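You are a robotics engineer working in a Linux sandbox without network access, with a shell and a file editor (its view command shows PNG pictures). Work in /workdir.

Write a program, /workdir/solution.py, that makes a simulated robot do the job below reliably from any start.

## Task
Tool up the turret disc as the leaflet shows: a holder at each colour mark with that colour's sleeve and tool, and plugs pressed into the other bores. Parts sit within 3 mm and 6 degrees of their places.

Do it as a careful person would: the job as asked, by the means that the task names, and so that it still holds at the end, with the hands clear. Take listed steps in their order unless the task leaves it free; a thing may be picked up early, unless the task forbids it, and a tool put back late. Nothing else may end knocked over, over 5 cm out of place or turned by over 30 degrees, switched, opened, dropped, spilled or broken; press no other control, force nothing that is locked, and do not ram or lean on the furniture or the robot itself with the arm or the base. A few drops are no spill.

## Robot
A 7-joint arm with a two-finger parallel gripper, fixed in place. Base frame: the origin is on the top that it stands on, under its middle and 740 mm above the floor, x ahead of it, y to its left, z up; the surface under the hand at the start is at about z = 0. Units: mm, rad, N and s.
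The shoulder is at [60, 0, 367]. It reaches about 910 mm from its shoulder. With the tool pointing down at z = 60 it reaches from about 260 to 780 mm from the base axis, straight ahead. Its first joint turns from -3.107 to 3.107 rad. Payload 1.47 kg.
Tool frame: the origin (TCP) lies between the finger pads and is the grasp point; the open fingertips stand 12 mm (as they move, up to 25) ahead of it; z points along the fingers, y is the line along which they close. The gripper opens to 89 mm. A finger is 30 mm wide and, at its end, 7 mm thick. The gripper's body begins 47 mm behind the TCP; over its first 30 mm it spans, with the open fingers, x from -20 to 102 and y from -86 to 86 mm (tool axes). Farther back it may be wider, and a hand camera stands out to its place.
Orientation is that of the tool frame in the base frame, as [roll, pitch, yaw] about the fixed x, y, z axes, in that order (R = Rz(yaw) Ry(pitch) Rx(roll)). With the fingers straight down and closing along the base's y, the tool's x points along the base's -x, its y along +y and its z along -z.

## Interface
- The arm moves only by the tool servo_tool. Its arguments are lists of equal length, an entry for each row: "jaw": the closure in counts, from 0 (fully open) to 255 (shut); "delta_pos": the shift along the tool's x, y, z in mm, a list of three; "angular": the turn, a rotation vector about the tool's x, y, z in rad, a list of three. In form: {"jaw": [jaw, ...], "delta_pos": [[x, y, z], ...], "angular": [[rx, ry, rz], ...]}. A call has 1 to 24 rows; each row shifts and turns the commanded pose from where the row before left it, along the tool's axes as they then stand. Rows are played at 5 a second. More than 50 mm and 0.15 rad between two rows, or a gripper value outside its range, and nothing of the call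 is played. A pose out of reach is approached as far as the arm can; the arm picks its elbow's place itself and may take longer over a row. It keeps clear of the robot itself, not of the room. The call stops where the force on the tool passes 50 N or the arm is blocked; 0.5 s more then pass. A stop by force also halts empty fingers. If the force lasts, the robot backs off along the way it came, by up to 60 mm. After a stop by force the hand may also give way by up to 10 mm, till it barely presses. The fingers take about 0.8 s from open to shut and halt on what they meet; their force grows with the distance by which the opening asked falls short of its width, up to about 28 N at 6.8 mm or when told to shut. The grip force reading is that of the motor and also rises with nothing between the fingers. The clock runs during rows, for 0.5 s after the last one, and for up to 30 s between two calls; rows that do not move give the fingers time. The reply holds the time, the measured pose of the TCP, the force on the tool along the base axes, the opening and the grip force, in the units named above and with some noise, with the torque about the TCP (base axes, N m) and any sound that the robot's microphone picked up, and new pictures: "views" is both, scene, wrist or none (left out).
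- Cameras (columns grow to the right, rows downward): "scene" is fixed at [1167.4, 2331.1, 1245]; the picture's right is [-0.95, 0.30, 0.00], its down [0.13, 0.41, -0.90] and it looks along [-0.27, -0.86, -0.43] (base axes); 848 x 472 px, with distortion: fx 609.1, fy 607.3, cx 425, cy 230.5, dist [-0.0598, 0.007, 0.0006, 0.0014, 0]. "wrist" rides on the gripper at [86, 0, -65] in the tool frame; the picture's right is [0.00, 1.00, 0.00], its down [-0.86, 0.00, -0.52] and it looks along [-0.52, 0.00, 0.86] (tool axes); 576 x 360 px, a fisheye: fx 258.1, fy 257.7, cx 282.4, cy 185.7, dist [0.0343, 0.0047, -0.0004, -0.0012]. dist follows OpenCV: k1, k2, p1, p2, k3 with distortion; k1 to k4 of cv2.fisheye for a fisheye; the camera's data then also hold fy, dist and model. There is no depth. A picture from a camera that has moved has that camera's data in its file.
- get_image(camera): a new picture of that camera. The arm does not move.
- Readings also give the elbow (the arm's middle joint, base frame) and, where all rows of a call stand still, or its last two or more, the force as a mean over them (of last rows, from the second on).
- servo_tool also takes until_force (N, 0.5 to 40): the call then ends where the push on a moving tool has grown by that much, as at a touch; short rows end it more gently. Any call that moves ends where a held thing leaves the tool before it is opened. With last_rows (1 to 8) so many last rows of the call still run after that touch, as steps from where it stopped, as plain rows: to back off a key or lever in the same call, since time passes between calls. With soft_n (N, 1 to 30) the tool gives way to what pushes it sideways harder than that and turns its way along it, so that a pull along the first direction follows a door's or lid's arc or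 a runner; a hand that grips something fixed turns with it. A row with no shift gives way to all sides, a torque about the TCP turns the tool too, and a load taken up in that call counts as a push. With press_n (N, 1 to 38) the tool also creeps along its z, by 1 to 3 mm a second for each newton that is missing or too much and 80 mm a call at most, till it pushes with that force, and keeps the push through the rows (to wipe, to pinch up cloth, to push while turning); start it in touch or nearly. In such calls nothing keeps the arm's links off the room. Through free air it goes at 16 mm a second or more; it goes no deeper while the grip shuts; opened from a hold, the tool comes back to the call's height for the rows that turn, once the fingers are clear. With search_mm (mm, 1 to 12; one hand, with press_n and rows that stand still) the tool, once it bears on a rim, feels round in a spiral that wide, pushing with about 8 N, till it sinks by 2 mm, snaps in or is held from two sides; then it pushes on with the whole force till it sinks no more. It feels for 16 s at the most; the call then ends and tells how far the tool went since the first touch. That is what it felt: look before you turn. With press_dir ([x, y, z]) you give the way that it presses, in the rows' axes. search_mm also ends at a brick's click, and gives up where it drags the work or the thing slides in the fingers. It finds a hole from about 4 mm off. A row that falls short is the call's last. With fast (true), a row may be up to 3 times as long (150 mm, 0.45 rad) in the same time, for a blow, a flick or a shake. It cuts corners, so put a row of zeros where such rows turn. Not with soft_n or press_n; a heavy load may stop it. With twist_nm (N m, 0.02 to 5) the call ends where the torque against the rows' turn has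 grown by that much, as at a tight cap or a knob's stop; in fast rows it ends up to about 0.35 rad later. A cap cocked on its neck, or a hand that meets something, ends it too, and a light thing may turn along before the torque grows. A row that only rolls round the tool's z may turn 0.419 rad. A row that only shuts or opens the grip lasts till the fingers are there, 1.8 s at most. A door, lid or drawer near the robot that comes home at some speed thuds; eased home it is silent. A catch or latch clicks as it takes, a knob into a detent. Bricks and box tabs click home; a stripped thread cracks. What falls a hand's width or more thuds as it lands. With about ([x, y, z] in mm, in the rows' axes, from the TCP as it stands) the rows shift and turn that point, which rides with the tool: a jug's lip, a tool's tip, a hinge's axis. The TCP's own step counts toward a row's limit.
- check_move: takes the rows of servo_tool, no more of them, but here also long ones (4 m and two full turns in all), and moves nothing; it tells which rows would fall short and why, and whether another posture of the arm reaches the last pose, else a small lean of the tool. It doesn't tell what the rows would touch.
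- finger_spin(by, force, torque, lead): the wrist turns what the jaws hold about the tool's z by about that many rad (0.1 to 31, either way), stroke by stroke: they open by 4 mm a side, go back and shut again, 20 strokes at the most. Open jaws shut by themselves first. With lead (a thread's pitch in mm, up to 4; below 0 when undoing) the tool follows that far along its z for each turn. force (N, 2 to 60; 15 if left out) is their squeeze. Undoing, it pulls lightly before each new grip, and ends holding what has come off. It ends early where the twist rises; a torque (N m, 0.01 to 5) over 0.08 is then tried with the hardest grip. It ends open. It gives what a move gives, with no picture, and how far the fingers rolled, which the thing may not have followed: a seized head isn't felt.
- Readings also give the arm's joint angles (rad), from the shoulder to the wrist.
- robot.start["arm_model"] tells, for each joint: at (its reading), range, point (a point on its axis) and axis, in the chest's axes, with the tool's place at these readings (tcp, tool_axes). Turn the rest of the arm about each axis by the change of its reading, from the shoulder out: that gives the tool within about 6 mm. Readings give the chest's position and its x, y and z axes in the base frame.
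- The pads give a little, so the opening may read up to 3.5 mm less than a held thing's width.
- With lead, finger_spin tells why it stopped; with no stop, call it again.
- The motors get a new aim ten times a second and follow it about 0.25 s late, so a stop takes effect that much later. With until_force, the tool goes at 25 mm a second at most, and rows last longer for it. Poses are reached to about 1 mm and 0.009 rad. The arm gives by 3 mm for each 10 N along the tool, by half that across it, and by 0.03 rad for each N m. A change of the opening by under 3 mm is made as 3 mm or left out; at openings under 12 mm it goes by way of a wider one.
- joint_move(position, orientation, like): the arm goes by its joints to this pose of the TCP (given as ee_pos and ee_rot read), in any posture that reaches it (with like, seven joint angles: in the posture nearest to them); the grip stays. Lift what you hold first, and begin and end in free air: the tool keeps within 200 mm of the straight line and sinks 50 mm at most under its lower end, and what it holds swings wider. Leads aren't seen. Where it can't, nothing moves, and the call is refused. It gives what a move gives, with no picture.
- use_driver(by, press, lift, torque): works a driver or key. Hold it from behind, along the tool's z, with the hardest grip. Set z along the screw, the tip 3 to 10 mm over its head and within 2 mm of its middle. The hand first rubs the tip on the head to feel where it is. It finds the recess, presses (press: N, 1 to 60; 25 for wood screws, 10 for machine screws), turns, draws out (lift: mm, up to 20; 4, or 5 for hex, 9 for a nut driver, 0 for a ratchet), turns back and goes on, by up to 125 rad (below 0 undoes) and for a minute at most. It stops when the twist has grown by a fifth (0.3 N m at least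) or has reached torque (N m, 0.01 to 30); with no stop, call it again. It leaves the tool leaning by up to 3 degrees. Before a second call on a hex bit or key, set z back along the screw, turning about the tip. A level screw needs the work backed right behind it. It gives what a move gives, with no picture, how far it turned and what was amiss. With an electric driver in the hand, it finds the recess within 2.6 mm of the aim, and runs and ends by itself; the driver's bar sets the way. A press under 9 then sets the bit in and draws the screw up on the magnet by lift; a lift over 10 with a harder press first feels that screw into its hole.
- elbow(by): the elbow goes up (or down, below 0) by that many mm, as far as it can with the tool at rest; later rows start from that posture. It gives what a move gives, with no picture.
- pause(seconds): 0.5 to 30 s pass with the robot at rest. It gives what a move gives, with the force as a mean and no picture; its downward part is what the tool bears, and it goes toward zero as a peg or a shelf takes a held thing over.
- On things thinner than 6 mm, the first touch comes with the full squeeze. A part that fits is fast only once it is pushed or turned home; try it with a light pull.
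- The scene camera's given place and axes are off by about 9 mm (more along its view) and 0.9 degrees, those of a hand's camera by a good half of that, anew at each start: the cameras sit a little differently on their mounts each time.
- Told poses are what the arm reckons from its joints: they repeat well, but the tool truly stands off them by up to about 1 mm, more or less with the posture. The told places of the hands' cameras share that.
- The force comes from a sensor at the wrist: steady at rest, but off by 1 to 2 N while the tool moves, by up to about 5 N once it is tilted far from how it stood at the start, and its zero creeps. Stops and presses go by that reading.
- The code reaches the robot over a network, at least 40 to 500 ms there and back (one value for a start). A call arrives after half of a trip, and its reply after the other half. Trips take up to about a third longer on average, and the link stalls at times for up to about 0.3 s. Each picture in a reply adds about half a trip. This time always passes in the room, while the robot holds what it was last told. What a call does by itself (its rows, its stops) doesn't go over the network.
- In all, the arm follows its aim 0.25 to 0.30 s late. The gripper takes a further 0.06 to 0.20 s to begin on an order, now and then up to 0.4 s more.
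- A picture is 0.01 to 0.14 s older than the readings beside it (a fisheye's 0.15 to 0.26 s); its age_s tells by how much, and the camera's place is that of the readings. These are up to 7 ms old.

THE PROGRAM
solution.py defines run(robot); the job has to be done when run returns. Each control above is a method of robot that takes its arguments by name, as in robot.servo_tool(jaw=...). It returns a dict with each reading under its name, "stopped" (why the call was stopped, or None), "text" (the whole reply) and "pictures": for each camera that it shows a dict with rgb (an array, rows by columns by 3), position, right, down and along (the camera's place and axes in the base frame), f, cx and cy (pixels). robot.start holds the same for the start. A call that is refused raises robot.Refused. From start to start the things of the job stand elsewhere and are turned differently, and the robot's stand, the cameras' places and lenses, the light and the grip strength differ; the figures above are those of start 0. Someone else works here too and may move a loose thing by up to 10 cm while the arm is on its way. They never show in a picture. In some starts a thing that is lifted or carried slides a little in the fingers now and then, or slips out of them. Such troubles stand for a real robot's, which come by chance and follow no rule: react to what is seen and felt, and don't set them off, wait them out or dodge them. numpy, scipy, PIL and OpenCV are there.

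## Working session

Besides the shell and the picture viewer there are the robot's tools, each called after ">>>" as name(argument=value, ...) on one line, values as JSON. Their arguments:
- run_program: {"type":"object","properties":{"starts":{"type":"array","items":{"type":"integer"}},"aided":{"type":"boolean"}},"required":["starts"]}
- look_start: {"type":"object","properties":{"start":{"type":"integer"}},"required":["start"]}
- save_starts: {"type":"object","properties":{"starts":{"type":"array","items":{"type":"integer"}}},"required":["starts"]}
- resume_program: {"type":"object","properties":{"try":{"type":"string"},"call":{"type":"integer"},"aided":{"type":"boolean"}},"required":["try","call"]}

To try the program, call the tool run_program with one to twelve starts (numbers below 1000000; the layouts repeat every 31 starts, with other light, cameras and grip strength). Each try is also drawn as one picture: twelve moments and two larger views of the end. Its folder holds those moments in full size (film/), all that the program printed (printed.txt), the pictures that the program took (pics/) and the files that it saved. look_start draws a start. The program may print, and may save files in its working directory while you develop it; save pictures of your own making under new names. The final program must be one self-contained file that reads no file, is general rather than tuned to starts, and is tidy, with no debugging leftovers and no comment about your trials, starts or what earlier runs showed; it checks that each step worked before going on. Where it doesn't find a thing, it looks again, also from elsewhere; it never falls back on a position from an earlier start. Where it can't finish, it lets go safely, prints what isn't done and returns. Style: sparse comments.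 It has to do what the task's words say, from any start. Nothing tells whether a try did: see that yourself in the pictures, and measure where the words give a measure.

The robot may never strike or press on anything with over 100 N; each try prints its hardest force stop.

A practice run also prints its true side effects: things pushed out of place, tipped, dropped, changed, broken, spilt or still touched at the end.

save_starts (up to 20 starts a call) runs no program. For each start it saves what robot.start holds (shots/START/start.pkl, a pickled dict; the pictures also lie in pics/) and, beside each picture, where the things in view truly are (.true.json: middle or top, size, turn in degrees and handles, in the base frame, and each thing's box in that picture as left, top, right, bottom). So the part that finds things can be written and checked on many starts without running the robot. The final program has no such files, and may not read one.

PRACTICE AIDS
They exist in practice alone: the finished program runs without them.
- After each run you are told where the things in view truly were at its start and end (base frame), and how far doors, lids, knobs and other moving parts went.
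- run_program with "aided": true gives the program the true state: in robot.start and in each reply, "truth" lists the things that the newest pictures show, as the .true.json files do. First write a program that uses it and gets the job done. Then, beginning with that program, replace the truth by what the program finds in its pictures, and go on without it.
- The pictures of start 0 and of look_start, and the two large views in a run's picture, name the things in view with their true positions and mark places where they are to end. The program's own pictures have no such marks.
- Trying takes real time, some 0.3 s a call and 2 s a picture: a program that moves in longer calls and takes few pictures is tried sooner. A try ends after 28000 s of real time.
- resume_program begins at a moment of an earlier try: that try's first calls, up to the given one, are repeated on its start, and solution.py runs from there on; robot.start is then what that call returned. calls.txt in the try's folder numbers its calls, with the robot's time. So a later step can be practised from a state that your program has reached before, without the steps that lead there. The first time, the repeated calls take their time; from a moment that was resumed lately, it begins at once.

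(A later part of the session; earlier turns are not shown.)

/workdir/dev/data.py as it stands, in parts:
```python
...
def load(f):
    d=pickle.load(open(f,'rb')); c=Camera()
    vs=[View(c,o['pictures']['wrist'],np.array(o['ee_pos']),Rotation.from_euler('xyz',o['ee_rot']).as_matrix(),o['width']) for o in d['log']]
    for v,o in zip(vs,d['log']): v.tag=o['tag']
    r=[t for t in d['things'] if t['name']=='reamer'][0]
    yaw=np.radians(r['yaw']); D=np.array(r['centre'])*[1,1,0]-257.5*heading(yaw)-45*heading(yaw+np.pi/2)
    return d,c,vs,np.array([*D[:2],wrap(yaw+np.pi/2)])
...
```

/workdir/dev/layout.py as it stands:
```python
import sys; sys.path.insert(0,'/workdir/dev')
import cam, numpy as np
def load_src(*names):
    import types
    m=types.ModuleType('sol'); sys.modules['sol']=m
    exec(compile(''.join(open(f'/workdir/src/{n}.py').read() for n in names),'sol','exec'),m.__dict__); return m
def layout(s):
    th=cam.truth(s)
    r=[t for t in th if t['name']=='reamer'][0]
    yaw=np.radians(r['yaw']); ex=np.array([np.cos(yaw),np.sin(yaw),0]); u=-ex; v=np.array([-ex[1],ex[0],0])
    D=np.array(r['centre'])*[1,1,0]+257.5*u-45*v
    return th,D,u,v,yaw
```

```bash
cd /workdir && cat src/d_see.py
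```

```text
# ---------------------------------------------------------------- pictures

def ramp(value, zero, one):
    return np.clip((value - zero) / (one - zero), 0, 1)


class Camera:
    """What the pictures of the hand's camera share: the error of its mount and its colour cast."""

    def __init__(self):
        self.mount, self.gain = np.zeros(6), np.ones(3, np.float32)

    def balance(self, views):
        """Scales the colours so that the wooden top has a standard shade."""
        rgb = np.concatenate([view.rgb[:240:3, 90:490:3].reshape(-1, 3) for view in views]) + 2
        red, blue = np.log(rgb[:, 0] / rgb[:, 1]), np.log(rgb[:, 2] / rgb[:, 1])
        wood = (red > 0.02) & (red < 0.36) & (red - blue > 0.24) & (red - blue < 0.75) & (rgb[:, 1] > 25)
        if wood.sum() > 500:
            self.gain = (np.exp([0.17, 0, -0.3]) / np.median(rgb[wood], 0)).astype(np.float32)
        for view in views:
            view.maps.clear()


class View:
    def __init__(self, camera, picture, position, rotation, width):
        self.camera, self.lens, self.maps = camera, picture, {}
        self.rgb = cv2.GaussianBlur(picture['rgb'].astype(np.float32), (0, 0), 0.6)
        self.position, self.rotation, self.width = position, rotation, width
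        self.told = np.array([picture['right'], picture['down'], picture['along']], float)

    @property
    def eye(self):
        return self.lens['position'] + self.camera.mount[:3] @ self.told

    def project(self, points):
        q = (points - self.eye) @ self.told.T @ turn(self.camera.mount[3:])
        r = np.hypot(q[..., 0], q[..., 1]) + 1e-9
        t = np.arctan2(r, q[..., 2])
        bent = np.where(t < 1.4, t * np.polyval([*self.lens['dist'][3::-1], 1], t * t), 4) / r
        return q[..., :2] * bent[..., None] * [self.lens['f'], self.lens['fy']] + [self.lens['cx'], self.lens['cy']]

    def map(self, name):
        if name not in self.maps:
            if name == 'image':
                self.maps[name] = (self.rgb + 2) * self.camera.gain
            else:
                self.maps[name] = (self.open_field() if name == 'open' else likeness(self.map('image'), name)).astype(np.float32)
        return self.maps[name]

    def open_field(self):
        rows, columns = np.indices(self.rgb.shape[:2])
        inside = (np.hypot(columns - self.lens['cx'], rows - self.lens['cy']) < 1.09 * self.lens['f']).astype(np.uint8)
        for piece in hand_pieces(self.width)[:FINGER_PIECES + 2]:
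            uv = self.project(surface_points(piece, 12) @ self.rotation.T + self.position)
            cv2.fillConvexPoly(inside, cv2.convexHull(uv.round().astype(np.int32)), 0)
        return cv2.erode(inside, np.ones((7, 7), np.uint8), borderValue=0)

    def read(self, name, uv):
        flat = np.resize(uv.astype(np.float32), (uv.size // 2048 + 1, 1024, 2))
        values = cv2.remap(self.map(name), flat, None, cv2.INTER_LINEAR)
        return values.reshape(-1, *values.shape[2:])[:uv.size // 2].reshape(uv.shape[:-1] + values.shape[2:])

    def sees(self, points, solids=(), inset=1.5):
        seen = self.read('open', self.project(points)) > 0.5
        for solid in solids:
            seen[seen] = ~solid.hides(points[seen], self.eye, inset)
        return seen

    def edges(self, points, tangents, span):
        """For points on an outline: the likeliest edge across it, the direction across, and the edge's weight."""
        uv = self.project(points)
        along = unit(self.project(points + 0.2 * tangents) - uv)
        across = along[:, ::-1] * [1, -1]
        s = np.arange(-span - 1.5, span + 1.6, 0.5)
        line = uv[:, None] + s[:, None] * across[:, None]
        profile = np.mean([self.read('image', line + k * along[:, None]) for k in (-1, 0, 1)], 0)
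        step = profile[:, 2:] - profile[:, :-2]
        slope = np.linalg.norm(step, axis=2) / np.sqrt(profile[:, 1:-1].mean(2) + 0.2)
        before, peak, after, s = slope[:, :-2], slope[:, 1:-1], slope[:, 2:], s[2:-2]
        merit = np.where((peak >= before) & (peak > after), np.sqrt(peak) * np.exp(-0.5 * (s / span) ** 2), 0)
        pick = np.arange(len(uv)), merit.argmax(1)
        offset = s[pick[1]] + 0.25 * (after - before)[pick] / np.maximum((2 * peak - before - after)[pick], 1e-6)
        weight = ramp(peak[pick], 0.035, 0.13) * (merit[pick] > 0)
        return uv + np.clip(offset, -span, span)[:, None] * across, across, weight


def likeness(image, name):
    """How well each pixel has a named colour, from 0 to 1."""
    red, green, blue = np.moveaxis(np.log(cv2.GaussianBlur(image, (0, 0), 0.7) + 0.03), 2, 0)
    warm, light = red - blue, (red + green + blue) / 3
    if name == 'red':
        return ramp(red - np.maximum(green, blue), 0.36, 0.6) * ramp(red, -1.1, -0.7)
    if name == 'green':
        return ramp(green - np.maximum(red, blue), 0.06, 0.22) * ramp(green, -1.6, -1.2)
    if name == 'blue':
        return ramp(blue - np.maximum(red, green), 0.18, 0.4) * ramp(blue, -1.4, -1.0)
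    if name == 'yellow':
        return ramp(green - blue, 0.48, 0.72) * ramp(red - green, 0.42, 0.3) * ramp(green, -1.0, -0.6)
    if name == 'wood':
        return ramp(np.abs(warm - 0.47), 0.22, 0.13) * ramp(np.abs(red - green - 0.17), 0.13, 0.07) * ramp(green, -1.4, -1)
    if name == 'pale':
        return ramp(np.abs(warm - 0.1), 0.22, 0.12) * ramp(light, -0.5, -0.2)
    if name == 'white':
        return ramp(np.abs(warm - 0.1), 0.25, 0.15) * ramp(light, -1.0, -0.6)
    return np.maximum(ramp(light, -0.8, -1.1), ramp(warm, 0.1, 0) * ramp(light, 0.1, -0.2)) * ramp(np.abs(red - green), 0.25, 0.15)


def mean_likeness(views, name, points, solids=(), doubt=0.5):
    """The mean likeness at points over the views that see them, held back where those are few."""
    total, count = np.zeros(points.shape[:-1]), np.zeros(points.shape[:-1])
    for view in views:
        seen = view.sees(points, solids)
        total[seen] += view.read(name, view.project(points[seen]))
        count += seen
    return total / (count + doubt), count


def circle(centre, axis, radius, n=28):
    spokes = heading(np.arange(n) * 2 * np.pi / n) @ frame_about(axis).T
    return centre + radius * spokes, np.cross(axis, spokes)


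def fit_edges(views, outline, put, guess, spread, spans):
    """Fits parameters so that outlines fall on edges in the views, and tells how well they do.

    outline(view, x) gives points and tangents in a model's frame, put(x, points) places those in the base frame.
    """
    x = np.array(guess, float)
    for span in spans:
        found = []
        for view in views:
            points, tangents = outline(view, x)
            if len(points):
                placed_points = put(x, points)
                found.append((view, points, *view.edges(placed_points, put(x, points + tangents) - placed_points, span)))
        if not found:
            return x, 0.0

        def misfit(x):
            return np.concatenate([((view.project(put(x, points)) - uv) * across).sum(1)
                                   for view, points, uv, across, _ in found])

        weight, error = np.concatenate([entry[-1] for entry in found]), misfit(x)
        J = np.column_stack([(misfit(x + 0.01 * d) - error) / 0.01 for d in np.diag(spread)])
        move, prior = np.zeros(len(x)), (x - guess) / spread
        for scale in (span, 0.5 * span, 0.3 * span, 0.25 * span):
            w = weight / (1 + ((error + J @ move) / scale) ** 2) ** 2
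            move = -np.linalg.solve(J.T @ (w[:, None] * J) + np.eye(len(x)), J.T @ (w * error) + prior)
        x += move * spread
    return x, float(np.sum(weight * np.exp(-0.5 * (misfit(x) / 0.8) ** 2)) / (len(weight) + 5))


# ---------------------------------------------------------------- the disc

@dataclass
class Disc:
    pose: np.ndarray    # x, y and the direction of bore 0
    marks: dict         # colour: number of its bore

    def spot(self, number, radius=BORE_CIRCLE, z=DISC_TOP):
        return np.array([*self.pose[:2], z]) + radius * heading(self.pose[2] - number * np.pi / 4)

    def outline(self, bores=range(8)):
        """The rims of the bores and marks, in the disc's own frame."""
        own = Disc(np.zeros(3), self.marks)
        rims = [circle(own.spot(k), UP, 11.0) for k in bores]
        rims += [circle(own.spot(k, MARK_CIRCLE), UP, 7.5) for k in self.marks.values()]
        return [np.concatenate(part) for part in zip(*rims)]


def on_bench(pose, points):
    """Places points by a pose of x, y, yaw and, if given, rise."""
    return points @ turn(pose[2] * UP).T + [pose[0], pose[1], np.sum(pose[3:])]


def ground(centre, half, step, z=0.0):
    ticks = np.arange(-half, half + step / 2, step)
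    x, y = np.meshgrid(centre[0] + ticks, centre[1] + ticks)
    return np.stack([x, y, np.full_like(x, z)], -1)


def shifted(image, steps):
    return cv2.warpAffine(image, np.float32([[1, 0, -steps[0]], [0, 1, -steps[1]]]), image.shape[::-1])


def find_disc(view, step=2.5):
    """Looks for a ring of eight dark bores with the four colour marks inside it."""
    def spots(image, radius):
        return cv2.GaussianBlur(image, (0, 0), 0.5 * radius / step) - cv2.GaussianBlur(image, (0, 0), 1.3 * radius / step)

    grid = ground(view.eye, 450, step, DISC_TOP)
    uv, seen = view.project(grid), view.sees(grid)
    light = np.log(view.read('image', uv).mean(2) + 0.2)
    dark = np.clip(-4 * spots(light, 11), -1, 1) * seen
    paints = {name: 3 * spots(view.read(name, uv), 7.5) * seen for name in ('red', 'green', 'blue')}
    paints['white'] = 4 * spots(light, 7.5) * seen
    best = (0, None)
    for yaw in np.radians(np.arange(0, 45, 3)):
        angles = yaw - np.arange(8) * np.pi / 4
        spokes = heading(angles) / step
        marks = {name: np.array([shifted(paint, MARK_CIRCLE * a) for a in spokes]) for name, paint in paints.items()}
        score = np.mean([shifted(dark, BORE_CIRCLE * a) for a in spokes], 0).clip(0)
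        score *= np.mean([mark.max(0).clip(0, 0.8) for mark in marks.values()], 0)
        at = np.unravel_index(score.argmax(), score.shape)
        numbers = {name: int(mark[:, at[0], at[1]].argmax()) for name, mark in marks.items()}
        if score[at] > best[0] and len(set(numbers.values())) == 4:
            first = numbers['red']
            best = (score[at], Disc(np.array([*grid[at][:2], angles[first]]), {c: (k - first) % 8 for c, k in numbers.items()}))
    return best


def disc_in_view(view, disc, solids, spread, spans, bores=range(8)):
    """The disc's x, y, yaw and rise as one view shows them, and how well it fits."""
    points, tangents = disc.outline(bores)

    def outline(view, x):
        seen = view.sees(on_bench(x, points), solids)
        return points[seen], tangents[seen]

    return fit_edges([view], outline, on_bench, np.r_[disc.pose, 0], np.array(spread), spans)


def calibrate(camera, views):
    """Finds the disc, and with it the true place of the camera on the hand."""
    sightings = []
    for view in views:
        if 'disc' not in view.maps:
            view.maps['disc'] = None
            score, disc = find_disc(view)
            if score > 0.4:
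                pose, fit = disc_in_view(view, disc, (), [4, 4, 0.05, 10], (5, 4, 3, 2))
                if fit > 0.35:
                    view.maps['disc'] = (score, disc, view.project(on_bench(pose, disc.outline()[0][::14])))
        if view.maps['disc']:
            sightings.append((view, *view.maps['disc']))
    if not sightings:
        raise Trouble('the disc is not to be seen')
    disc = max(sightings, key=lambda s: s[1])[2]
    sightings = [s for s in sightings if s[2].marks == disc.marks]
    points, tangents = disc.outline()
    spread = np.array([30, 30, 0.1, 5, 5, 7, 0.008, 0.008, 0.008])

    def put(x, points):
        camera.mount = x[3:]
        return on_bench(x[:3], points)

    def outline(view, x):
        seen = view.sees(put(x, points))
        return points[seen], tangents[seen]

    def misfit(x):
        at = put(x, points[::14])
        return np.concatenate([(view.project(at) - uv).ravel() for view, _, _, uv in sightings] + [x[3:] / spread[3:]])

    rough = least_squares(misfit, np.r_[disc.pose, camera.mount], x_scale=spread, loss='soft_l1').x
    x, _ = fit_edges([s[0] for s in sightings], outline, put, rough, spread / 4, (3, 2, 2))
    camera.mount = x[3:]
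    for view in views:
        view.maps.pop('open', None)
    return Disc(x[:3], disc.marks)
```

```bash
cd /workdir && cat src/e_find.py dev/data.py dev/collect.py dev/t4.py
```

```text
# ---------------------------------------------------------------- the bench and what is fixed on it

def find_bench(views, disc):
    """The outline of the wooden top, as a convex polygon."""
    grid = ground(disc.pose, 900, 8)
    wood = (mean_likeness(views, 'wood', grid)[0] > 0.3).astype(np.uint8)
    _, labels, sizes, _ = cv2.connectedComponentsWithStats(cv2.morphologyEx(wood, cv2.MORPH_OPEN, np.ones((3, 3))))
    top = np.isin(labels, np.flatnonzero(sizes[:, cv2.CC_STAT_AREA] > 400)) & (labels > 0)
    if not top.any():
        raise Trouble('the bench is not to be seen')
    return cv2.convexHull(grid[top][:, :2].astype(np.float32))[:, 0]


def inside(polygon, points):
    sides = np.roll(polygon, -1, 0) - polygon
    gaps = points[..., None, :2] - polygon
    return (sides[:, 0] * gaps[..., 1] - sides[:, 1] * gaps[..., 0] >= 0).all(-1)


def rectangle(centre, along, across, spacing):
    """Points on a rectangle with the given half sides, and its tangents there."""
    points, tangents = [], []
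    for a, b in ((along, across), (across, -along), (-along, -across), (-across, along)):
        shares = np.linspace(-0.9, 0.9, int(2 * np.linalg.norm(a) / spacing) + 1)[:, None]
        points.append(centre + b + shares * a)
        tangents.append(np.tile(unit(a), (len(shares), 1)))
    return np.concatenate(points), np.concatenate(tangents)


def find_pale_panel(views, solids, bench, centre, along, across, yaws, step=6):
    """The pose (x, y, yaw) of a pale rectangle, whose middle and half sides are given in its own frame."""
    grid = ground(bench.mean(0), 750, step)
    grid, on_top = grid, inside(bench, grid)
    layers = {}

    def layer(z):
        z = int(round(z / 4) * 4)
        if z not in layers:
            layers[z] = np.zeros(on_top.shape, np.float32)
            layers[z][on_top] = mean_likeness(views, 'pale', grid[on_top] + z * UP, solids)[0]
        return layers[z]

    def border(margin):
        return rectangle(centre, along + margin * unit(along), across + margin * unit(across), np.linalg.norm(across) / 2)[0]

    best = (-np.inf, None)
    for yaw in yaws:
        inner, outer = (np.mean([shifted(layer(p[2]), p / step) for p in border(margin) @ turn(yaw * UP).T], 0)
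                        for margin in (-7, 9))
        score = inner - outer
        at = np.unravel_index(score.argmax(), score.shape)
        if score[at] > best[0]:
            best = (score[at], np.array([*grid[at][:2], yaw]))
    points, tangents = rectangle(centre, along, across, 10)

    def outline(view, x):
        seen = view.sees(on_bench(x, points), solids)
        return points[seen], tangents[seen]

    pose, fit = fit_edges(views, outline, on_bench, best[1], np.array([6, 6, 0.04]), (4, 3, 2, 2))
    return pose, min(best[0], fit)


def find_leaflet(views, solids, bench, disc):
    across, slope, _ = leaflet_axes(0).T
    back = np.arctan2(*(disc.pose[:2] - [60, 0])[::-1])
    return find_pale_panel(views, solids, bench, slope * LEAFLET_HEIGHT / 2, across * LEAFLET_HALF,
                           slope * LEAFLET_HEIGHT / 2, back + np.radians(np.arange(-180, 180, 3)))


def find_rack(views, solids, bench, half):
    return find_pale_panel(views, solids, bench, RACK_TOP * UP, np.array([half[0], 0, 0]), np.array([0, half[1], 0]),
                           np.radians(np.arange(0, 180, 3)))


def back_wall(bench, disc, leaflet):
    """A solid beyond the edge of the bench that lies behind the leaflet."""
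    yaw = disc.pose[2] + np.round(wrap(leaflet[2] - disc.pose[2]) / (np.pi / 2)) * np.pi / 2
    depth = (bench @ heading(yaw)[:2]).max()
    return block(*(heading(yaw) * (depth + 290))[:2], yaw, 300, 2000, 0, 700)


# ---------------------------------------------------------------- loose parts

def part_outline(part, eye):
    """The silhouettes and rims of a part that an eye sees, with their tangents."""
    kind, axis = part.kind, part.axis
    height = (eye - part.foot) @ axis
    toward = eye - part.at(height)
    distance, toward = np.linalg.norm(toward) + 1e-6, unit(toward)
    pointed = kind.group == 'tool'
    rims, pieces = [(kind.length, kind.bore, height > kind.length, False)], []
    for s0, s1, r in kind.sections:
        rims += [(s0, r - 0.4, height < s0, True), (s1, 0 if pointed else r - 0.2, height > s1, True)]
        shown = (s1 - s0) * distance / np.hypot(distance, height)
        s = np.linspace(s0 + 2, s1 - (7 if pointed else 2), int(shown / 2.5))[:, None]
        for side in (-1, 1) if distance > 1.2 * r else ():
            spoke = r / distance * toward + side * np.sqrt(1 - (r / distance) ** 2) * np.cross(axis, toward)
            pieces.append((part.at(s) + r * spoke, np.tile(axis, (len(s), 1))))
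    if pointed and kind.colour != 'white':
        rims += [(s, kind.radius, False, True) for s in kind.painted]
    for s, r, whole, near_half in rims:
        points, tangents = circle(part.at(s), axis, r, int(2.5 * r) + 1)
        shown = (whole | near_half & ((points - part.at(s)) @ toward > r * r / distance)) & (r > 0)
        pieces.append((points[shown], tangents[shown]))
    points, tangents = (np.concatenate(column) for column in zip(*pieces))
    shown = ~np.any([solid.hides(points, eye, 0.8) for solid in part.solids()], 0)
    return points[shown], tangents[shown]


def fit_part(part, views, solids, spread, spans, frame=np.eye(3)):
    """The part moved onto its edges; spread tells how far it may shift along and turn about the frame's axes."""
    pivot = part.head

    def motion(x):
        R = turn(frame @ x[3:])
        return pivot - R @ pivot + frame @ x[:3], R

    def put(x, points):
        shift, R = motion(x)
        return points @ R.T + shift

    def outline(view, x):
        shift, R = motion(x)
        points, tangents = part_outline(part, (view.eye - shift) @ R)
        seen = view.sees(put(x, points), solids, 0.5)
        return points[seen], tangents[seen]

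    x, score = fit_edges(views, outline, put, np.zeros(6), np.array(spread, float), spans)
    fitted = part.moved(*motion(x))
    fitted.score = score
    return fitted


def paint_of(part, views, solids):
    """How well the painted stretch has its colour, and in how many views it shows."""
    kind, shares = part.kind, []
    for view in views:
        toward = unit(view.eye - part.head)
        patch = circle(part.head, toward, 0.55 * kind.radius, 8)[0] + (kind.radius + 1) * toward
        seen = view.sees(patch, solids)
        if seen.sum() > 5:
            shares.append(view.read(kind.colour, view.project(patch[seen] - (kind.radius + 1) * toward)).mean())
    return (float(np.mean(shares)) if shares else 0.0), len(shares)


def colour_spots(kind, views, solids, bench, count):
    """Places where the views agree on the kind's colour, the best first."""
    radius = kind.radius
    grid = ground(bench.mean(0), 750, 5)
    on_top, spots = inside(bench, grid), []
    for z in (12, 33, 57, 82) if radius > 12 else (8, 20, 33, 45, 57, 74):
        points = grid[on_top] + z * UP
        votes = np.zeros(on_top.shape, np.float32)
        votes[on_top] = mean_likeness(views, kind.colour, points, solids, 0.8)[0]
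        votes = cv2.GaussianBlur(votes, (0, 0), radius / 11) - 0.8 * cv2.GaussianBlur(votes, (0, 0), radius / 3)
        peaks = (votes == cv2.dilate(votes, np.ones((7, 7)))) & (votes > 0.05)
        spots += list(zip(votes[peaks], grid[peaks] + z * UP))
    cube = np.stack(np.meshgrid(*[np.linspace(-1.2, 1.2, 7)] * 3), -1).reshape(-1, 3)
    kernel, chosen = np.exp(-(cube ** 2).sum(1)), []
    for _, spot in sorted(spots, key=lambda s: -s[0])[:8 * count]:
        for _ in range(4):
            weights = kernel * mean_likeness(views, kind.colour, spot + radius * cube, solids)[0] ** 3
            spot = spot + radius * (weights @ cube) / (weights.sum() + 1e-6)
        if clearance(spot[None, None], solids + [BENCH])[0] > 2 and all(np.linalg.norm(spot - c) > radius for c in chosen):
            chosen.append(spot)
    return chosen[:count]


def likely_axes(kind, spot, views, solids, count):
    """Directions of the axis, of those that keep the part above the bench, whose outlines best meet edges."""
    axes = [np.cos(rise) * heading(yaw) + np.sin(rise) * UP for rise in np.radians([-30, -7, 7, 25, 50])
            for yaw in np.radians(np.arange(0, 360, 10 if kind.group == 'tool' else 20))] + [-UP]
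    parts = [Part(kind, spot - kind.middle * axis, axis) for axis in axes]
    parts = [fit_part(p, views[:4], solids, [3, 3, 3, 0.1, 0.1, 0.1], (3,)) for p in parts if p.points()[:, 2].min() > -8]
    return sorted(parts, key=lambda p: -p.score)[:count]


def plausible(part, solids):
    """Whether a part stays out of the bench and, but for its shank, out of other things."""
    points = part.points()
    above_shank = (points - part.foot) @ part.axis > (part.kind.mouth_z - part.kind.seat_z if part.upright else -1)
    return points[:, 2].min() > -4 and clearance(points[above_shank][None], solids)[0] > -4


def part_at(kind, spot, views, solids):
    """The best fit of a part whose colour is at the spot, with a score of 0 where none fits."""
    views = sorted((v for v in views if v.sees(spot[None], solids)[0]), key=lambda v: np.linalg.norm(v.eye - spot))[:7]
    spans = (6, 4, 3, 2, 2)
    fits = [fit_part(Part(kind, spot - kind.middle * UP), views, solids, [5, 5, 5, 1e-4, 1e-4, 1e-4], spans)]
    if fits[0].score < 0.62 or not plausible(fits[0], solids):
        for guess in likely_axes(kind, spot, views, solids, 4):
            fits.append(fit_part(guess, views, solids, [4, 4, 4, 0.15, 0.15, 0.15], spans[1:]))
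            fits[-1].score -= 0.04
    for fit in fits:
        fit.score *= plausible(fit, solids) * ramp(paint_of(fit, views, solids)[0], 0.15, 0.45)
    return max(fits, key=lambda fit: fit.score)


def find_parts(kind, count, views, solids, bench):
    found = []
    for spot in colour_spots(kind, views, solids, bench, count + 3):
        others = solids + [solid for part in found for solid in part.solids()]
        if len(found) < count and clearance(spot[None, None], others)[0] > 2:
            part = part_at(kind, spot, views, others)
            if part.score > 0.3:
                found.append(part)
    return found
from layout import *
import glob,pickle,cv2,time,os
S=load_src('a_model','b_plan','c_arm','d_see',*(['e_find'] if os.path.exists('/workdir/src/e_find.py') else [])); globals().update({k:v for k,v in vars(S).items() if not k.startswith('__')})
K={k.name:k for k in (PLUG,HOLDER)+SLEEVES+TOOLS}
np.set_printoptions(suppress=True,linewidth=220,precision=2)
FILES=sorted(glob.glob('/workdir/runs/01[01]_*/survey.pkl'))
def load(f):
    d=pickle.load(open(f,'rb')); c=Camera()
    vs=[View(c,o['pictures']['wrist'],np.array(o['ee_pos']),Rotation.from_euler('xyz',o['ee_rot']).as_matrix(),o['width']) for o in d['log']]
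    for v,o in zip(vs,d['log']): v.tag=o['tag']
    r=[t for t in d['things'] if t['name']=='reamer'][0]
    yaw=np.radians(r['yaw']); D=np.array(r['centre'])*[1,1,0]-257.5*heading(yaw)-45*heading(yaw+np.pi/2)
    return d,c,vs,np.array([*D[:2],wrap(yaw+np.pi/2)])
def draw(v,pts,col=(0,255,0),im=None,z=2):
    if im is None: im=cv2.resize(np.clip(v.map('image')*120,0,255).astype(np.uint8),None,fx=z,fy=z,interpolation=cv2.INTER_CUBIC)
    for u in v.project(pts):
        x,y=np.round((u+.5)*z-.5).astype(int)
        if 0<=x<im.shape[1] and 0<=y<im.shape[0]: im[y,x]=col
    return im
def true_leaflet(d):
    t=[t for t in d['things'] if t['name']=='leaflet'][0]; ly=np.radians(t['yaw'])+np.pi/2
    return np.array([*(np.array(t['centre'])-96*heading(ly))[:2],wrap(ly)])
def calibrated(f):
    d,c,vs,D=load(f); c.balance(vs[:3])
    d1=calibrate(c,[v for v in vs if v.tag!='close']); m1=c.mount.copy()
    disc=calibrate(c,vs)
    return d,c,vs,D,disc,(m1,d1.pose)


import pickle
def run(robot):
    arm = Arm(robot); pl = Planner(arm.kin); log = []; things = {}
    def keep(tag):
        o = arm.reply
        for t in o.get('truth', []): things[(t['name'], tuple(t['centre']))] = t
        log.append(dict(tag=tag, **{k: o[k] for k in ('ee_pos', 'ee_rot', 'width', 'joint angles', 'pictures')}))
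    keep('start')
    r = [t for t in things.values() if t['name'] == 'reamer'][0]
    yaw = np.radians(r['yaw']); u = -heading(yaw); v = heading(yaw + np.pi / 2)
    D = np.array(r['centre']) * [1, 1, 0] + 257.5 * u - 45 * v
    b0 = np.arctan2(D[1], D[0] - 60)
    solids = [block(0, 0, 0, 2000, 2000, 0, 270)]
    def visit(p, R, tag, solids):
        q, c = pl.postures(p[None], R[None], solids)
        if not np.isfinite(c[0]) or pl.hand_room(p[None], R[None], 89, solids)[0] < 20:
            print('skip', tag); return
        try:
            for w in pl.route(arm.joints, q[0], 89, None, solids): arm.swing(w)
        except Trouble as e:
            print(tag, e, arm.joints.round(2), q[0].round(2)); return
        if arm.stopped: print(arm.stopped)
        arm.stand(2, 'wrist'); keep(tag)
    arm.slide(np.array([*arm.position[:2], 400]), step=40)
    for b in np.radians([-90, -45, 0, 45, 90]):
        visit(np.array([60, 0, 420]) + 330 * heading(b0 + b), hand_down(b0 + b, np.radians(15)), 'inner', solids)
    for b in np.radians([70, 42, 14, -14, -42, -70]):
        visit(np.array([60, 0, 390]) + 480 * heading(b0 + b), hand_down(b0 + b, np.radians(35)), 'outer', solids)
    solids = [block(0, 0, 0, 2000, 2000, 0, 135)]
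    for t in things.values():
        if t['name'] == 'leaflet':
            ly = np.radians(t['yaw']) + np.pi / 2; solids += leaflet_solids(*(np.array(t['centre']) - 96 * heading(ly))[:2], ly)
    for a in np.radians([-135, -45, 45, 135]):
        for z in (190, 220, 250, 290):
            p, R = D + z * UP - 15 * heading(b0 + a), hand_down(b0 + a)
            if pl.hand_room(p[None], R[None], 89, solids)[0] > 22:
                visit(p, R, 'close', solids); break
    pickle.dump(dict(log=log, things=list(things.values()), start={k: v for k, v in robot.start.items() if k != 'pictures'}), open('survey.pkl', 'wb'))
    print(len(log), arm.reply['time'])
from data import *
for f in FILES:
    d,c,vs,D,disc,_=calibrated(f); t0=time.time()
    far=[v for v in vs if v.tag!='close']
    bench=find_bench(far,disc); B=(bench-D[:2])@turn(D[2]*UP)[:2,:2]
    sol=disc_solids(*disc.pose)+STAND+COLUMN
    lf,s=find_leaflet(far,sol,bench,disc); t1=time.time(); e=lf-true_leaflet(d); e[2]=np.degrees(wrap(e[2]))
    print(f[14:26],'bench',B.min(0).round(),B.max(0).round(),'leaf %.2f'%s,e,'%.1fs'%(t1-t0),end=' ')
    sol+=leaflet_solids(*lf); R=[]
    for half in (TOOL_RACK,HOLDER_RACK):
        r,s=find_rack(vs,sol,bench,half); sol+=rack_solids(*r,half); R.append(r)
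        print('| %.2f'%s,(r[:2]-disc.pose[:2])@turn(disc.pose[2]*UP)[:2,:2],np.degrees(wrap(2*(r[2]-D[2]-np.pi/2))/2).round(1),end=' ')
    print('%.1fs'%(time.time()-t1),flush=True)
    pickle.dump((c.mount,c.gain,disc.pose,disc.marks,bench,lf,R),open(f.replace('survey','fix'),'wb'))
```

```bash
cd /workdir && cat dev/cam.py dev/layout.py dev/feas.py; python3 - <<'E'
import pickle
d=pickle.load(open('runs/011_start21/survey.pkl','rb'))
for t in d['things']: print(t)
print([o['tag'] for o in d['log']])
print(d['start'].keys())
E
```

```text
import numpy as np, cv2, pickle, json
def axes(c): return np.array([c['right'],c['down'],c['along']],float)
def project(c,P):
    q=(np.asarray(P,float)-c['position'])@axes(c).T
    x,y,z=q[...,0],q[...,1],q[...,2]
    k=c['dist']
    if c['model']=='fisheye':
        r=np.hypot(x,y); t=np.arctan2(r,z); t2=t*t
        s=t*(1+t2*(k[0]+t2*(k[1]+t2*(k[2]+t2*k[3]))))/np.maximum(r,1e-9)
        u,v=x*s,y*s
    else:
        x,y=x/z,y/z; r2=x*x+y*y; g=1+r2*(k[0]+r2*(k[1]+r2*k[4]))
        u=x*g+2*k[2]*x*y+k[3]*(r2+2*x*x); v=y*g+k[2]*(r2+2*y*y)+2*k[3]*x*y
    return np.stack([c['f']*u+c['cx'],c['fy']*v+c['cy']],-1)
def ray(c,uv):
    uv=np.asarray(uv,float); sh=uv.shape[:-1]
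    K=np.array([[c['f'],0,c['cx']],[0,c['fy'],c['cy']],[0,0,1]])
    if c['model']=='fisheye':
        x=(uv[...,0]-c['cx'])/c['f']; y=(uv[...,1]-c['cy'])/c['fy']; r=np.hypot(x,y); t=r.copy(); k=c['dist']
        for _ in range(8):
            t2=t*t; t=r/(1+t2*(k[0]+t2*(k[1]+t2*(k[2]+t2*k[3]))))
        s=np.sin(t)/np.maximum(r,1e-9); d=np.stack([x*s,y*s,np.cos(t)],-1)
    else:
        n=cv2.undistortPoints(uv.reshape(-1,1,2),K,np.array(c['dist'],float)).reshape(sh+(2,))
        d=np.concatenate([n,np.ones(sh+(1,))],-1); d/=np.linalg.norm(d,axis=-1,keepdims=True)
    return d@axes(c)
def onplane(c,uv,z):
    d=ray(c,uv); t=(z-c['position'][2])/d[...,2]
    return c['position']+d*t[...,None]
def ortho(c,centre,z,half,res,yaw=0):
    n=int(2*half/res); g=(np.arange(n)-n/2+.5)*res
    U,V=np.meshgrid(g,-g); cs,sn=np.cos(yaw),np.sin(yaw)
    P=np.stack([centre[0]+cs*U-sn*V,centre[1]+sn*U+cs*V,np.full_like(U,z)],-1)
    uv=project(c,P).astype(np.float32)
    return cv2.remap(c['rgb'],uv[...,0],uv[...,1],cv2.INTER_LINEAR)
def start(s): return pickle.load(open(f'/workdir/shots/{s}/start.pkl','rb'))
def truth(s):
    th={}
    for n in ['scene','wrist']:
        for e in json.load(open(f'/workdir/shots/{s}/pics/000_{n}.true.json'))['things']:
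            th[(e['name'],tuple(e['centre']))]=e
    return list(th.values())
def grid(ims,n):
    ims=list(ims)
    while len(ims)%n: ims.append(np.zeros_like(ims[0]))
    return np.vstack([np.hstack(ims[i:i+n]) for i in range(0,len(ims),n)])
def save(im,name='/workdir/dev/v.png'): cv2.imwrite(name,np.ascontiguousarray(im[:,:,::-1]))
import sys; sys.path.insert(0,'/workdir/dev')
import cam, numpy as np
def load_src(*names):
    import types
    m=types.ModuleType('sol'); sys.modules['sol']=m
    exec(compile(''.join(open(f'/workdir/src/{n}.py').read() for n in names),'sol','exec'),m.__dict__); return m
def layout(s):
    th=cam.truth(s)
    r=[t for t in th if t['name']=='reamer'][0]
    yaw=np.radians(r['yaw']); ex=np.array([np.cos(yaw),np.sin(yaw),0]); u=-ex; v=np.array([-ex[1],ex[0],0])
    D=np.array(r['centre'])*[1,1,0]+257.5*u-45*v
    return th,D,u,v,yaw
from layout import *
import time
S=load_src('a_model','b_plan'); globals().update({k:v for k,v in vars(S).items() if not k.startswith('__')})
K={k.name:k for k in (PLUG,HOLDER)+SLEEVES+TOOLS}
for s in map(int,sys.argv[1:]):
    th,D,u,v,yaw=layout(s); st=cam.start(s); pl=Planner(Kinematics(st))
    parts=[Part(K[t['name']],np.array([*t['centre'][:2],t['foot_top_z'][0]])) for t in th if t['name'] in K and not t['tilt']]
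    for nm,uu in (('blue sleeve',-340),('green sleeve',-285)):
        if not any(t['name']==nm for t in th): parts.append(Part(K[nm],D+uu*u-25*v+6*UP))
    fix=disc_solids(*D[:2],yaw+np.pi/2)+rack_solids(*(D-285*u+10*v)[:2],yaw,TOOL_RACK)+rack_solids(*(D+260*u+50*v)[:2],yaw,HOLDER_RACK)
    for t in th:
        if t['name']=='leaflet':
            ly=np.radians(t['yaw'])+np.pi/2; fix+=leaflet_solids(*(np.array(t['centre'])-96*heading(ly))[:2],ly)
    for p in parts:
        if p.kind.group=='sleeve' and np.hypot(p.foot[0]-60,p.foot[1])>260 or p.kind.group=='tool' and np.hypot(p.foot[0]-60,p.foot[1])>240: continue
        if p.kind.group in('plug','holder') and np.hypot(p.foot[0]-60,p.foot[1])<760: continue
        t0=time.time()
        sol=fix+[x for q in parts if q is not p and not(p.kind.group=='tool' and q.kind.group!='tool') for x in q.solids(0.5)]
        best=None; bc=30
        for g in grasps_for(p.kind):
            if g.cost>=bc-2: break
            r=pl.reach(g.held,p,sol,22 if p.foot[2]==6 else 6,bc-g.cost-0.3)
            if r: best=(g,r); bc=g.cost+r.cost
        if best:
            g,r=best; print(s,p.kind.name,p.foot.round(),'lean %.0f'%np.degrees(np.arcsin(g.held.axis[0])),'x %.0f'%g.held.head[0],'yaw %.0f'%np.degrees(np.arctan2(r.rotation[1,0],r.rotation[0,0])),'w %.0f cost %.1f %.1f'%(r.width,r.cost,bc),r.joints.round(2),r.out.round(2),r.away.round(2),'%.0fs'%(time.time()-t0),end=' ')
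            t0=time.time(); q=pl.kin.inverse(r.position+r.lift*UP+BACK_OFF*r.away,r.rotation,r.joints[None],15,0)[0][0]
            try: print(len(pl.route(q,np.array(st['joint angles']),28,g.held,sol)),'%.1fs'%(time.time()-t0),flush=True)
            except Trouble as e: print(e,flush=True)
        else: print(s,p.kind.name,p.foot.round(),'NONE','%.0fs'%(time.time()-t0),flush=True)
{'name': 'tool holder', 'centre': [280.0, 550.0, 42.0], 'size': [44.0, 44.0, 72.0], 'yaw': -90.0, 'tilt': 0, 'foot_top_z': [6.0, 78.0]}
{'name': 'red sleeve', 'centre': [318.0, 115.0, 12.0], 'size': [28.0, 28.0, 38.0], 'yaw': 141.0, 'tilt': 84, 'foot_top_z': [-8.0, 32.0]}
{'name': 'spot drill', 'centre': [313.0, 48.0, 51.0], 'size': [10.0, 10.0, 89.0], 'yaw': -90.0, 'tilt': 0, 'foot_top_z': [6.0, 95.0]}
{'name': 'tool holder', 'centre': [280.0, 470.0, 42.0], 'size': [44.0, 44.0, 72.0], 'yaw': -90.0, 'tilt': 0, 'foot_top_z': [6.0, 78.0]}
{'name': 'green sleeve', 'centre': [243.0, -35.0, 25.0], 'size': [28.0, 28.0, 38.0], 'yaw': -90.0, 'tilt': 0, 'foot_top_z': [6.0, 44.0]}
{'name': 'reamer', 'centre': [313.0, -7.0, 66.0], 'size': [12.0, 12.0, 120.0], 'yaw': -90.0, 'tilt': 0, 'foot_top_z': [6.0, 126.0]}
{'name': 'tool holder', 'centre': [492.0, 567.0, 36.0], 'size': [44.0, 44.0, 72.0], 'yaw': 31.0, 'tilt': 0, 'foot_top_z': [0.0, 72.0]}
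{'name': 'blue sleeve', 'centre': [243.0, -90.0, 25.0], 'size': [28.0, 28.0, 38.0], 'yaw': -90.0, 'tilt': 0, 'foot_top_z': [6.0, 44.0]}
{'name': 'twist drill', 'centre': [313.0, -63.0, 69.0], 'size': [16.0, 16.0, 125.0], 'yaw': -90.0, 'tilt': 0, 'foot_top_z': [6.0, 131.0]}
{'name': 'tool holder', 'centre': [363.0, 419.0, 36.0], 'size': [44.0, 44.0, 72.0], 'yaw': -44.0, 'tilt': 0, 'foot_top_z': [0.0, 72.0]}
{'name': 'core drill', 'centre': [313.0, -117.0, 61.0], 'size': [20.0, 20.0, 110.0], 'yaw': -90.0, 'tilt': 0, 'foot_top_z': [6.0, 116.0]}
{'name': 'blanking plug', 'centre': [30.0, 498.0, 12.0], 'size': [28.0, 28.0, 24.0], 'yaw': -173.0, 'tilt': 0, 'foot_top_z': [0.0, 24.0]}
{'name': 'blanking plug', 'centre': [155.0, 550.0, 12.0], 'size': [28.0, 28.0, 24.0], 'yaw': 176.0, 'tilt': 0, 'foot_top_z': [0.0, 24.0]}
{'name': 'blanking plug', 'centre': [38.0, 420.0, 12.0], 'size': [28.0, 28.0, 24.0], 'yaw': 141.0, 'tilt': 0, 'foot_top_z': [0.0, 24.0]}
{'name': 'blanking plug', 'centre': [118.0, 273.0, 12.0], 'size': [28.0, 28.0, 24.0], 'yaw': 133.0, 'tilt': 0, 'foot_top_z': [0.0, 24.0]}
{'name': 'leaflet', 'centre': [573.0, 293.0, 133.0], 'size': [420.0, 193.0, 265.0], 'yaw': -101.0, 'tilt': 0, 'foot_top_z': [0.0, 265.0]}
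['start', 'inner', 'inner', 'inner', 'inner', 'outer', 'outer', 'outer', 'outer', 'outer', 'close', 'close', 'close', 'close']
dict_keys(['stopped', 'text', 'time', 'ee_pos', 'ee_rot', 'contact_force', 'moment', 'width', 'grasp_force', 'joint angles', 'elbow', 'chest position', 'chest axes', 'truth', 'arm_model'])
```

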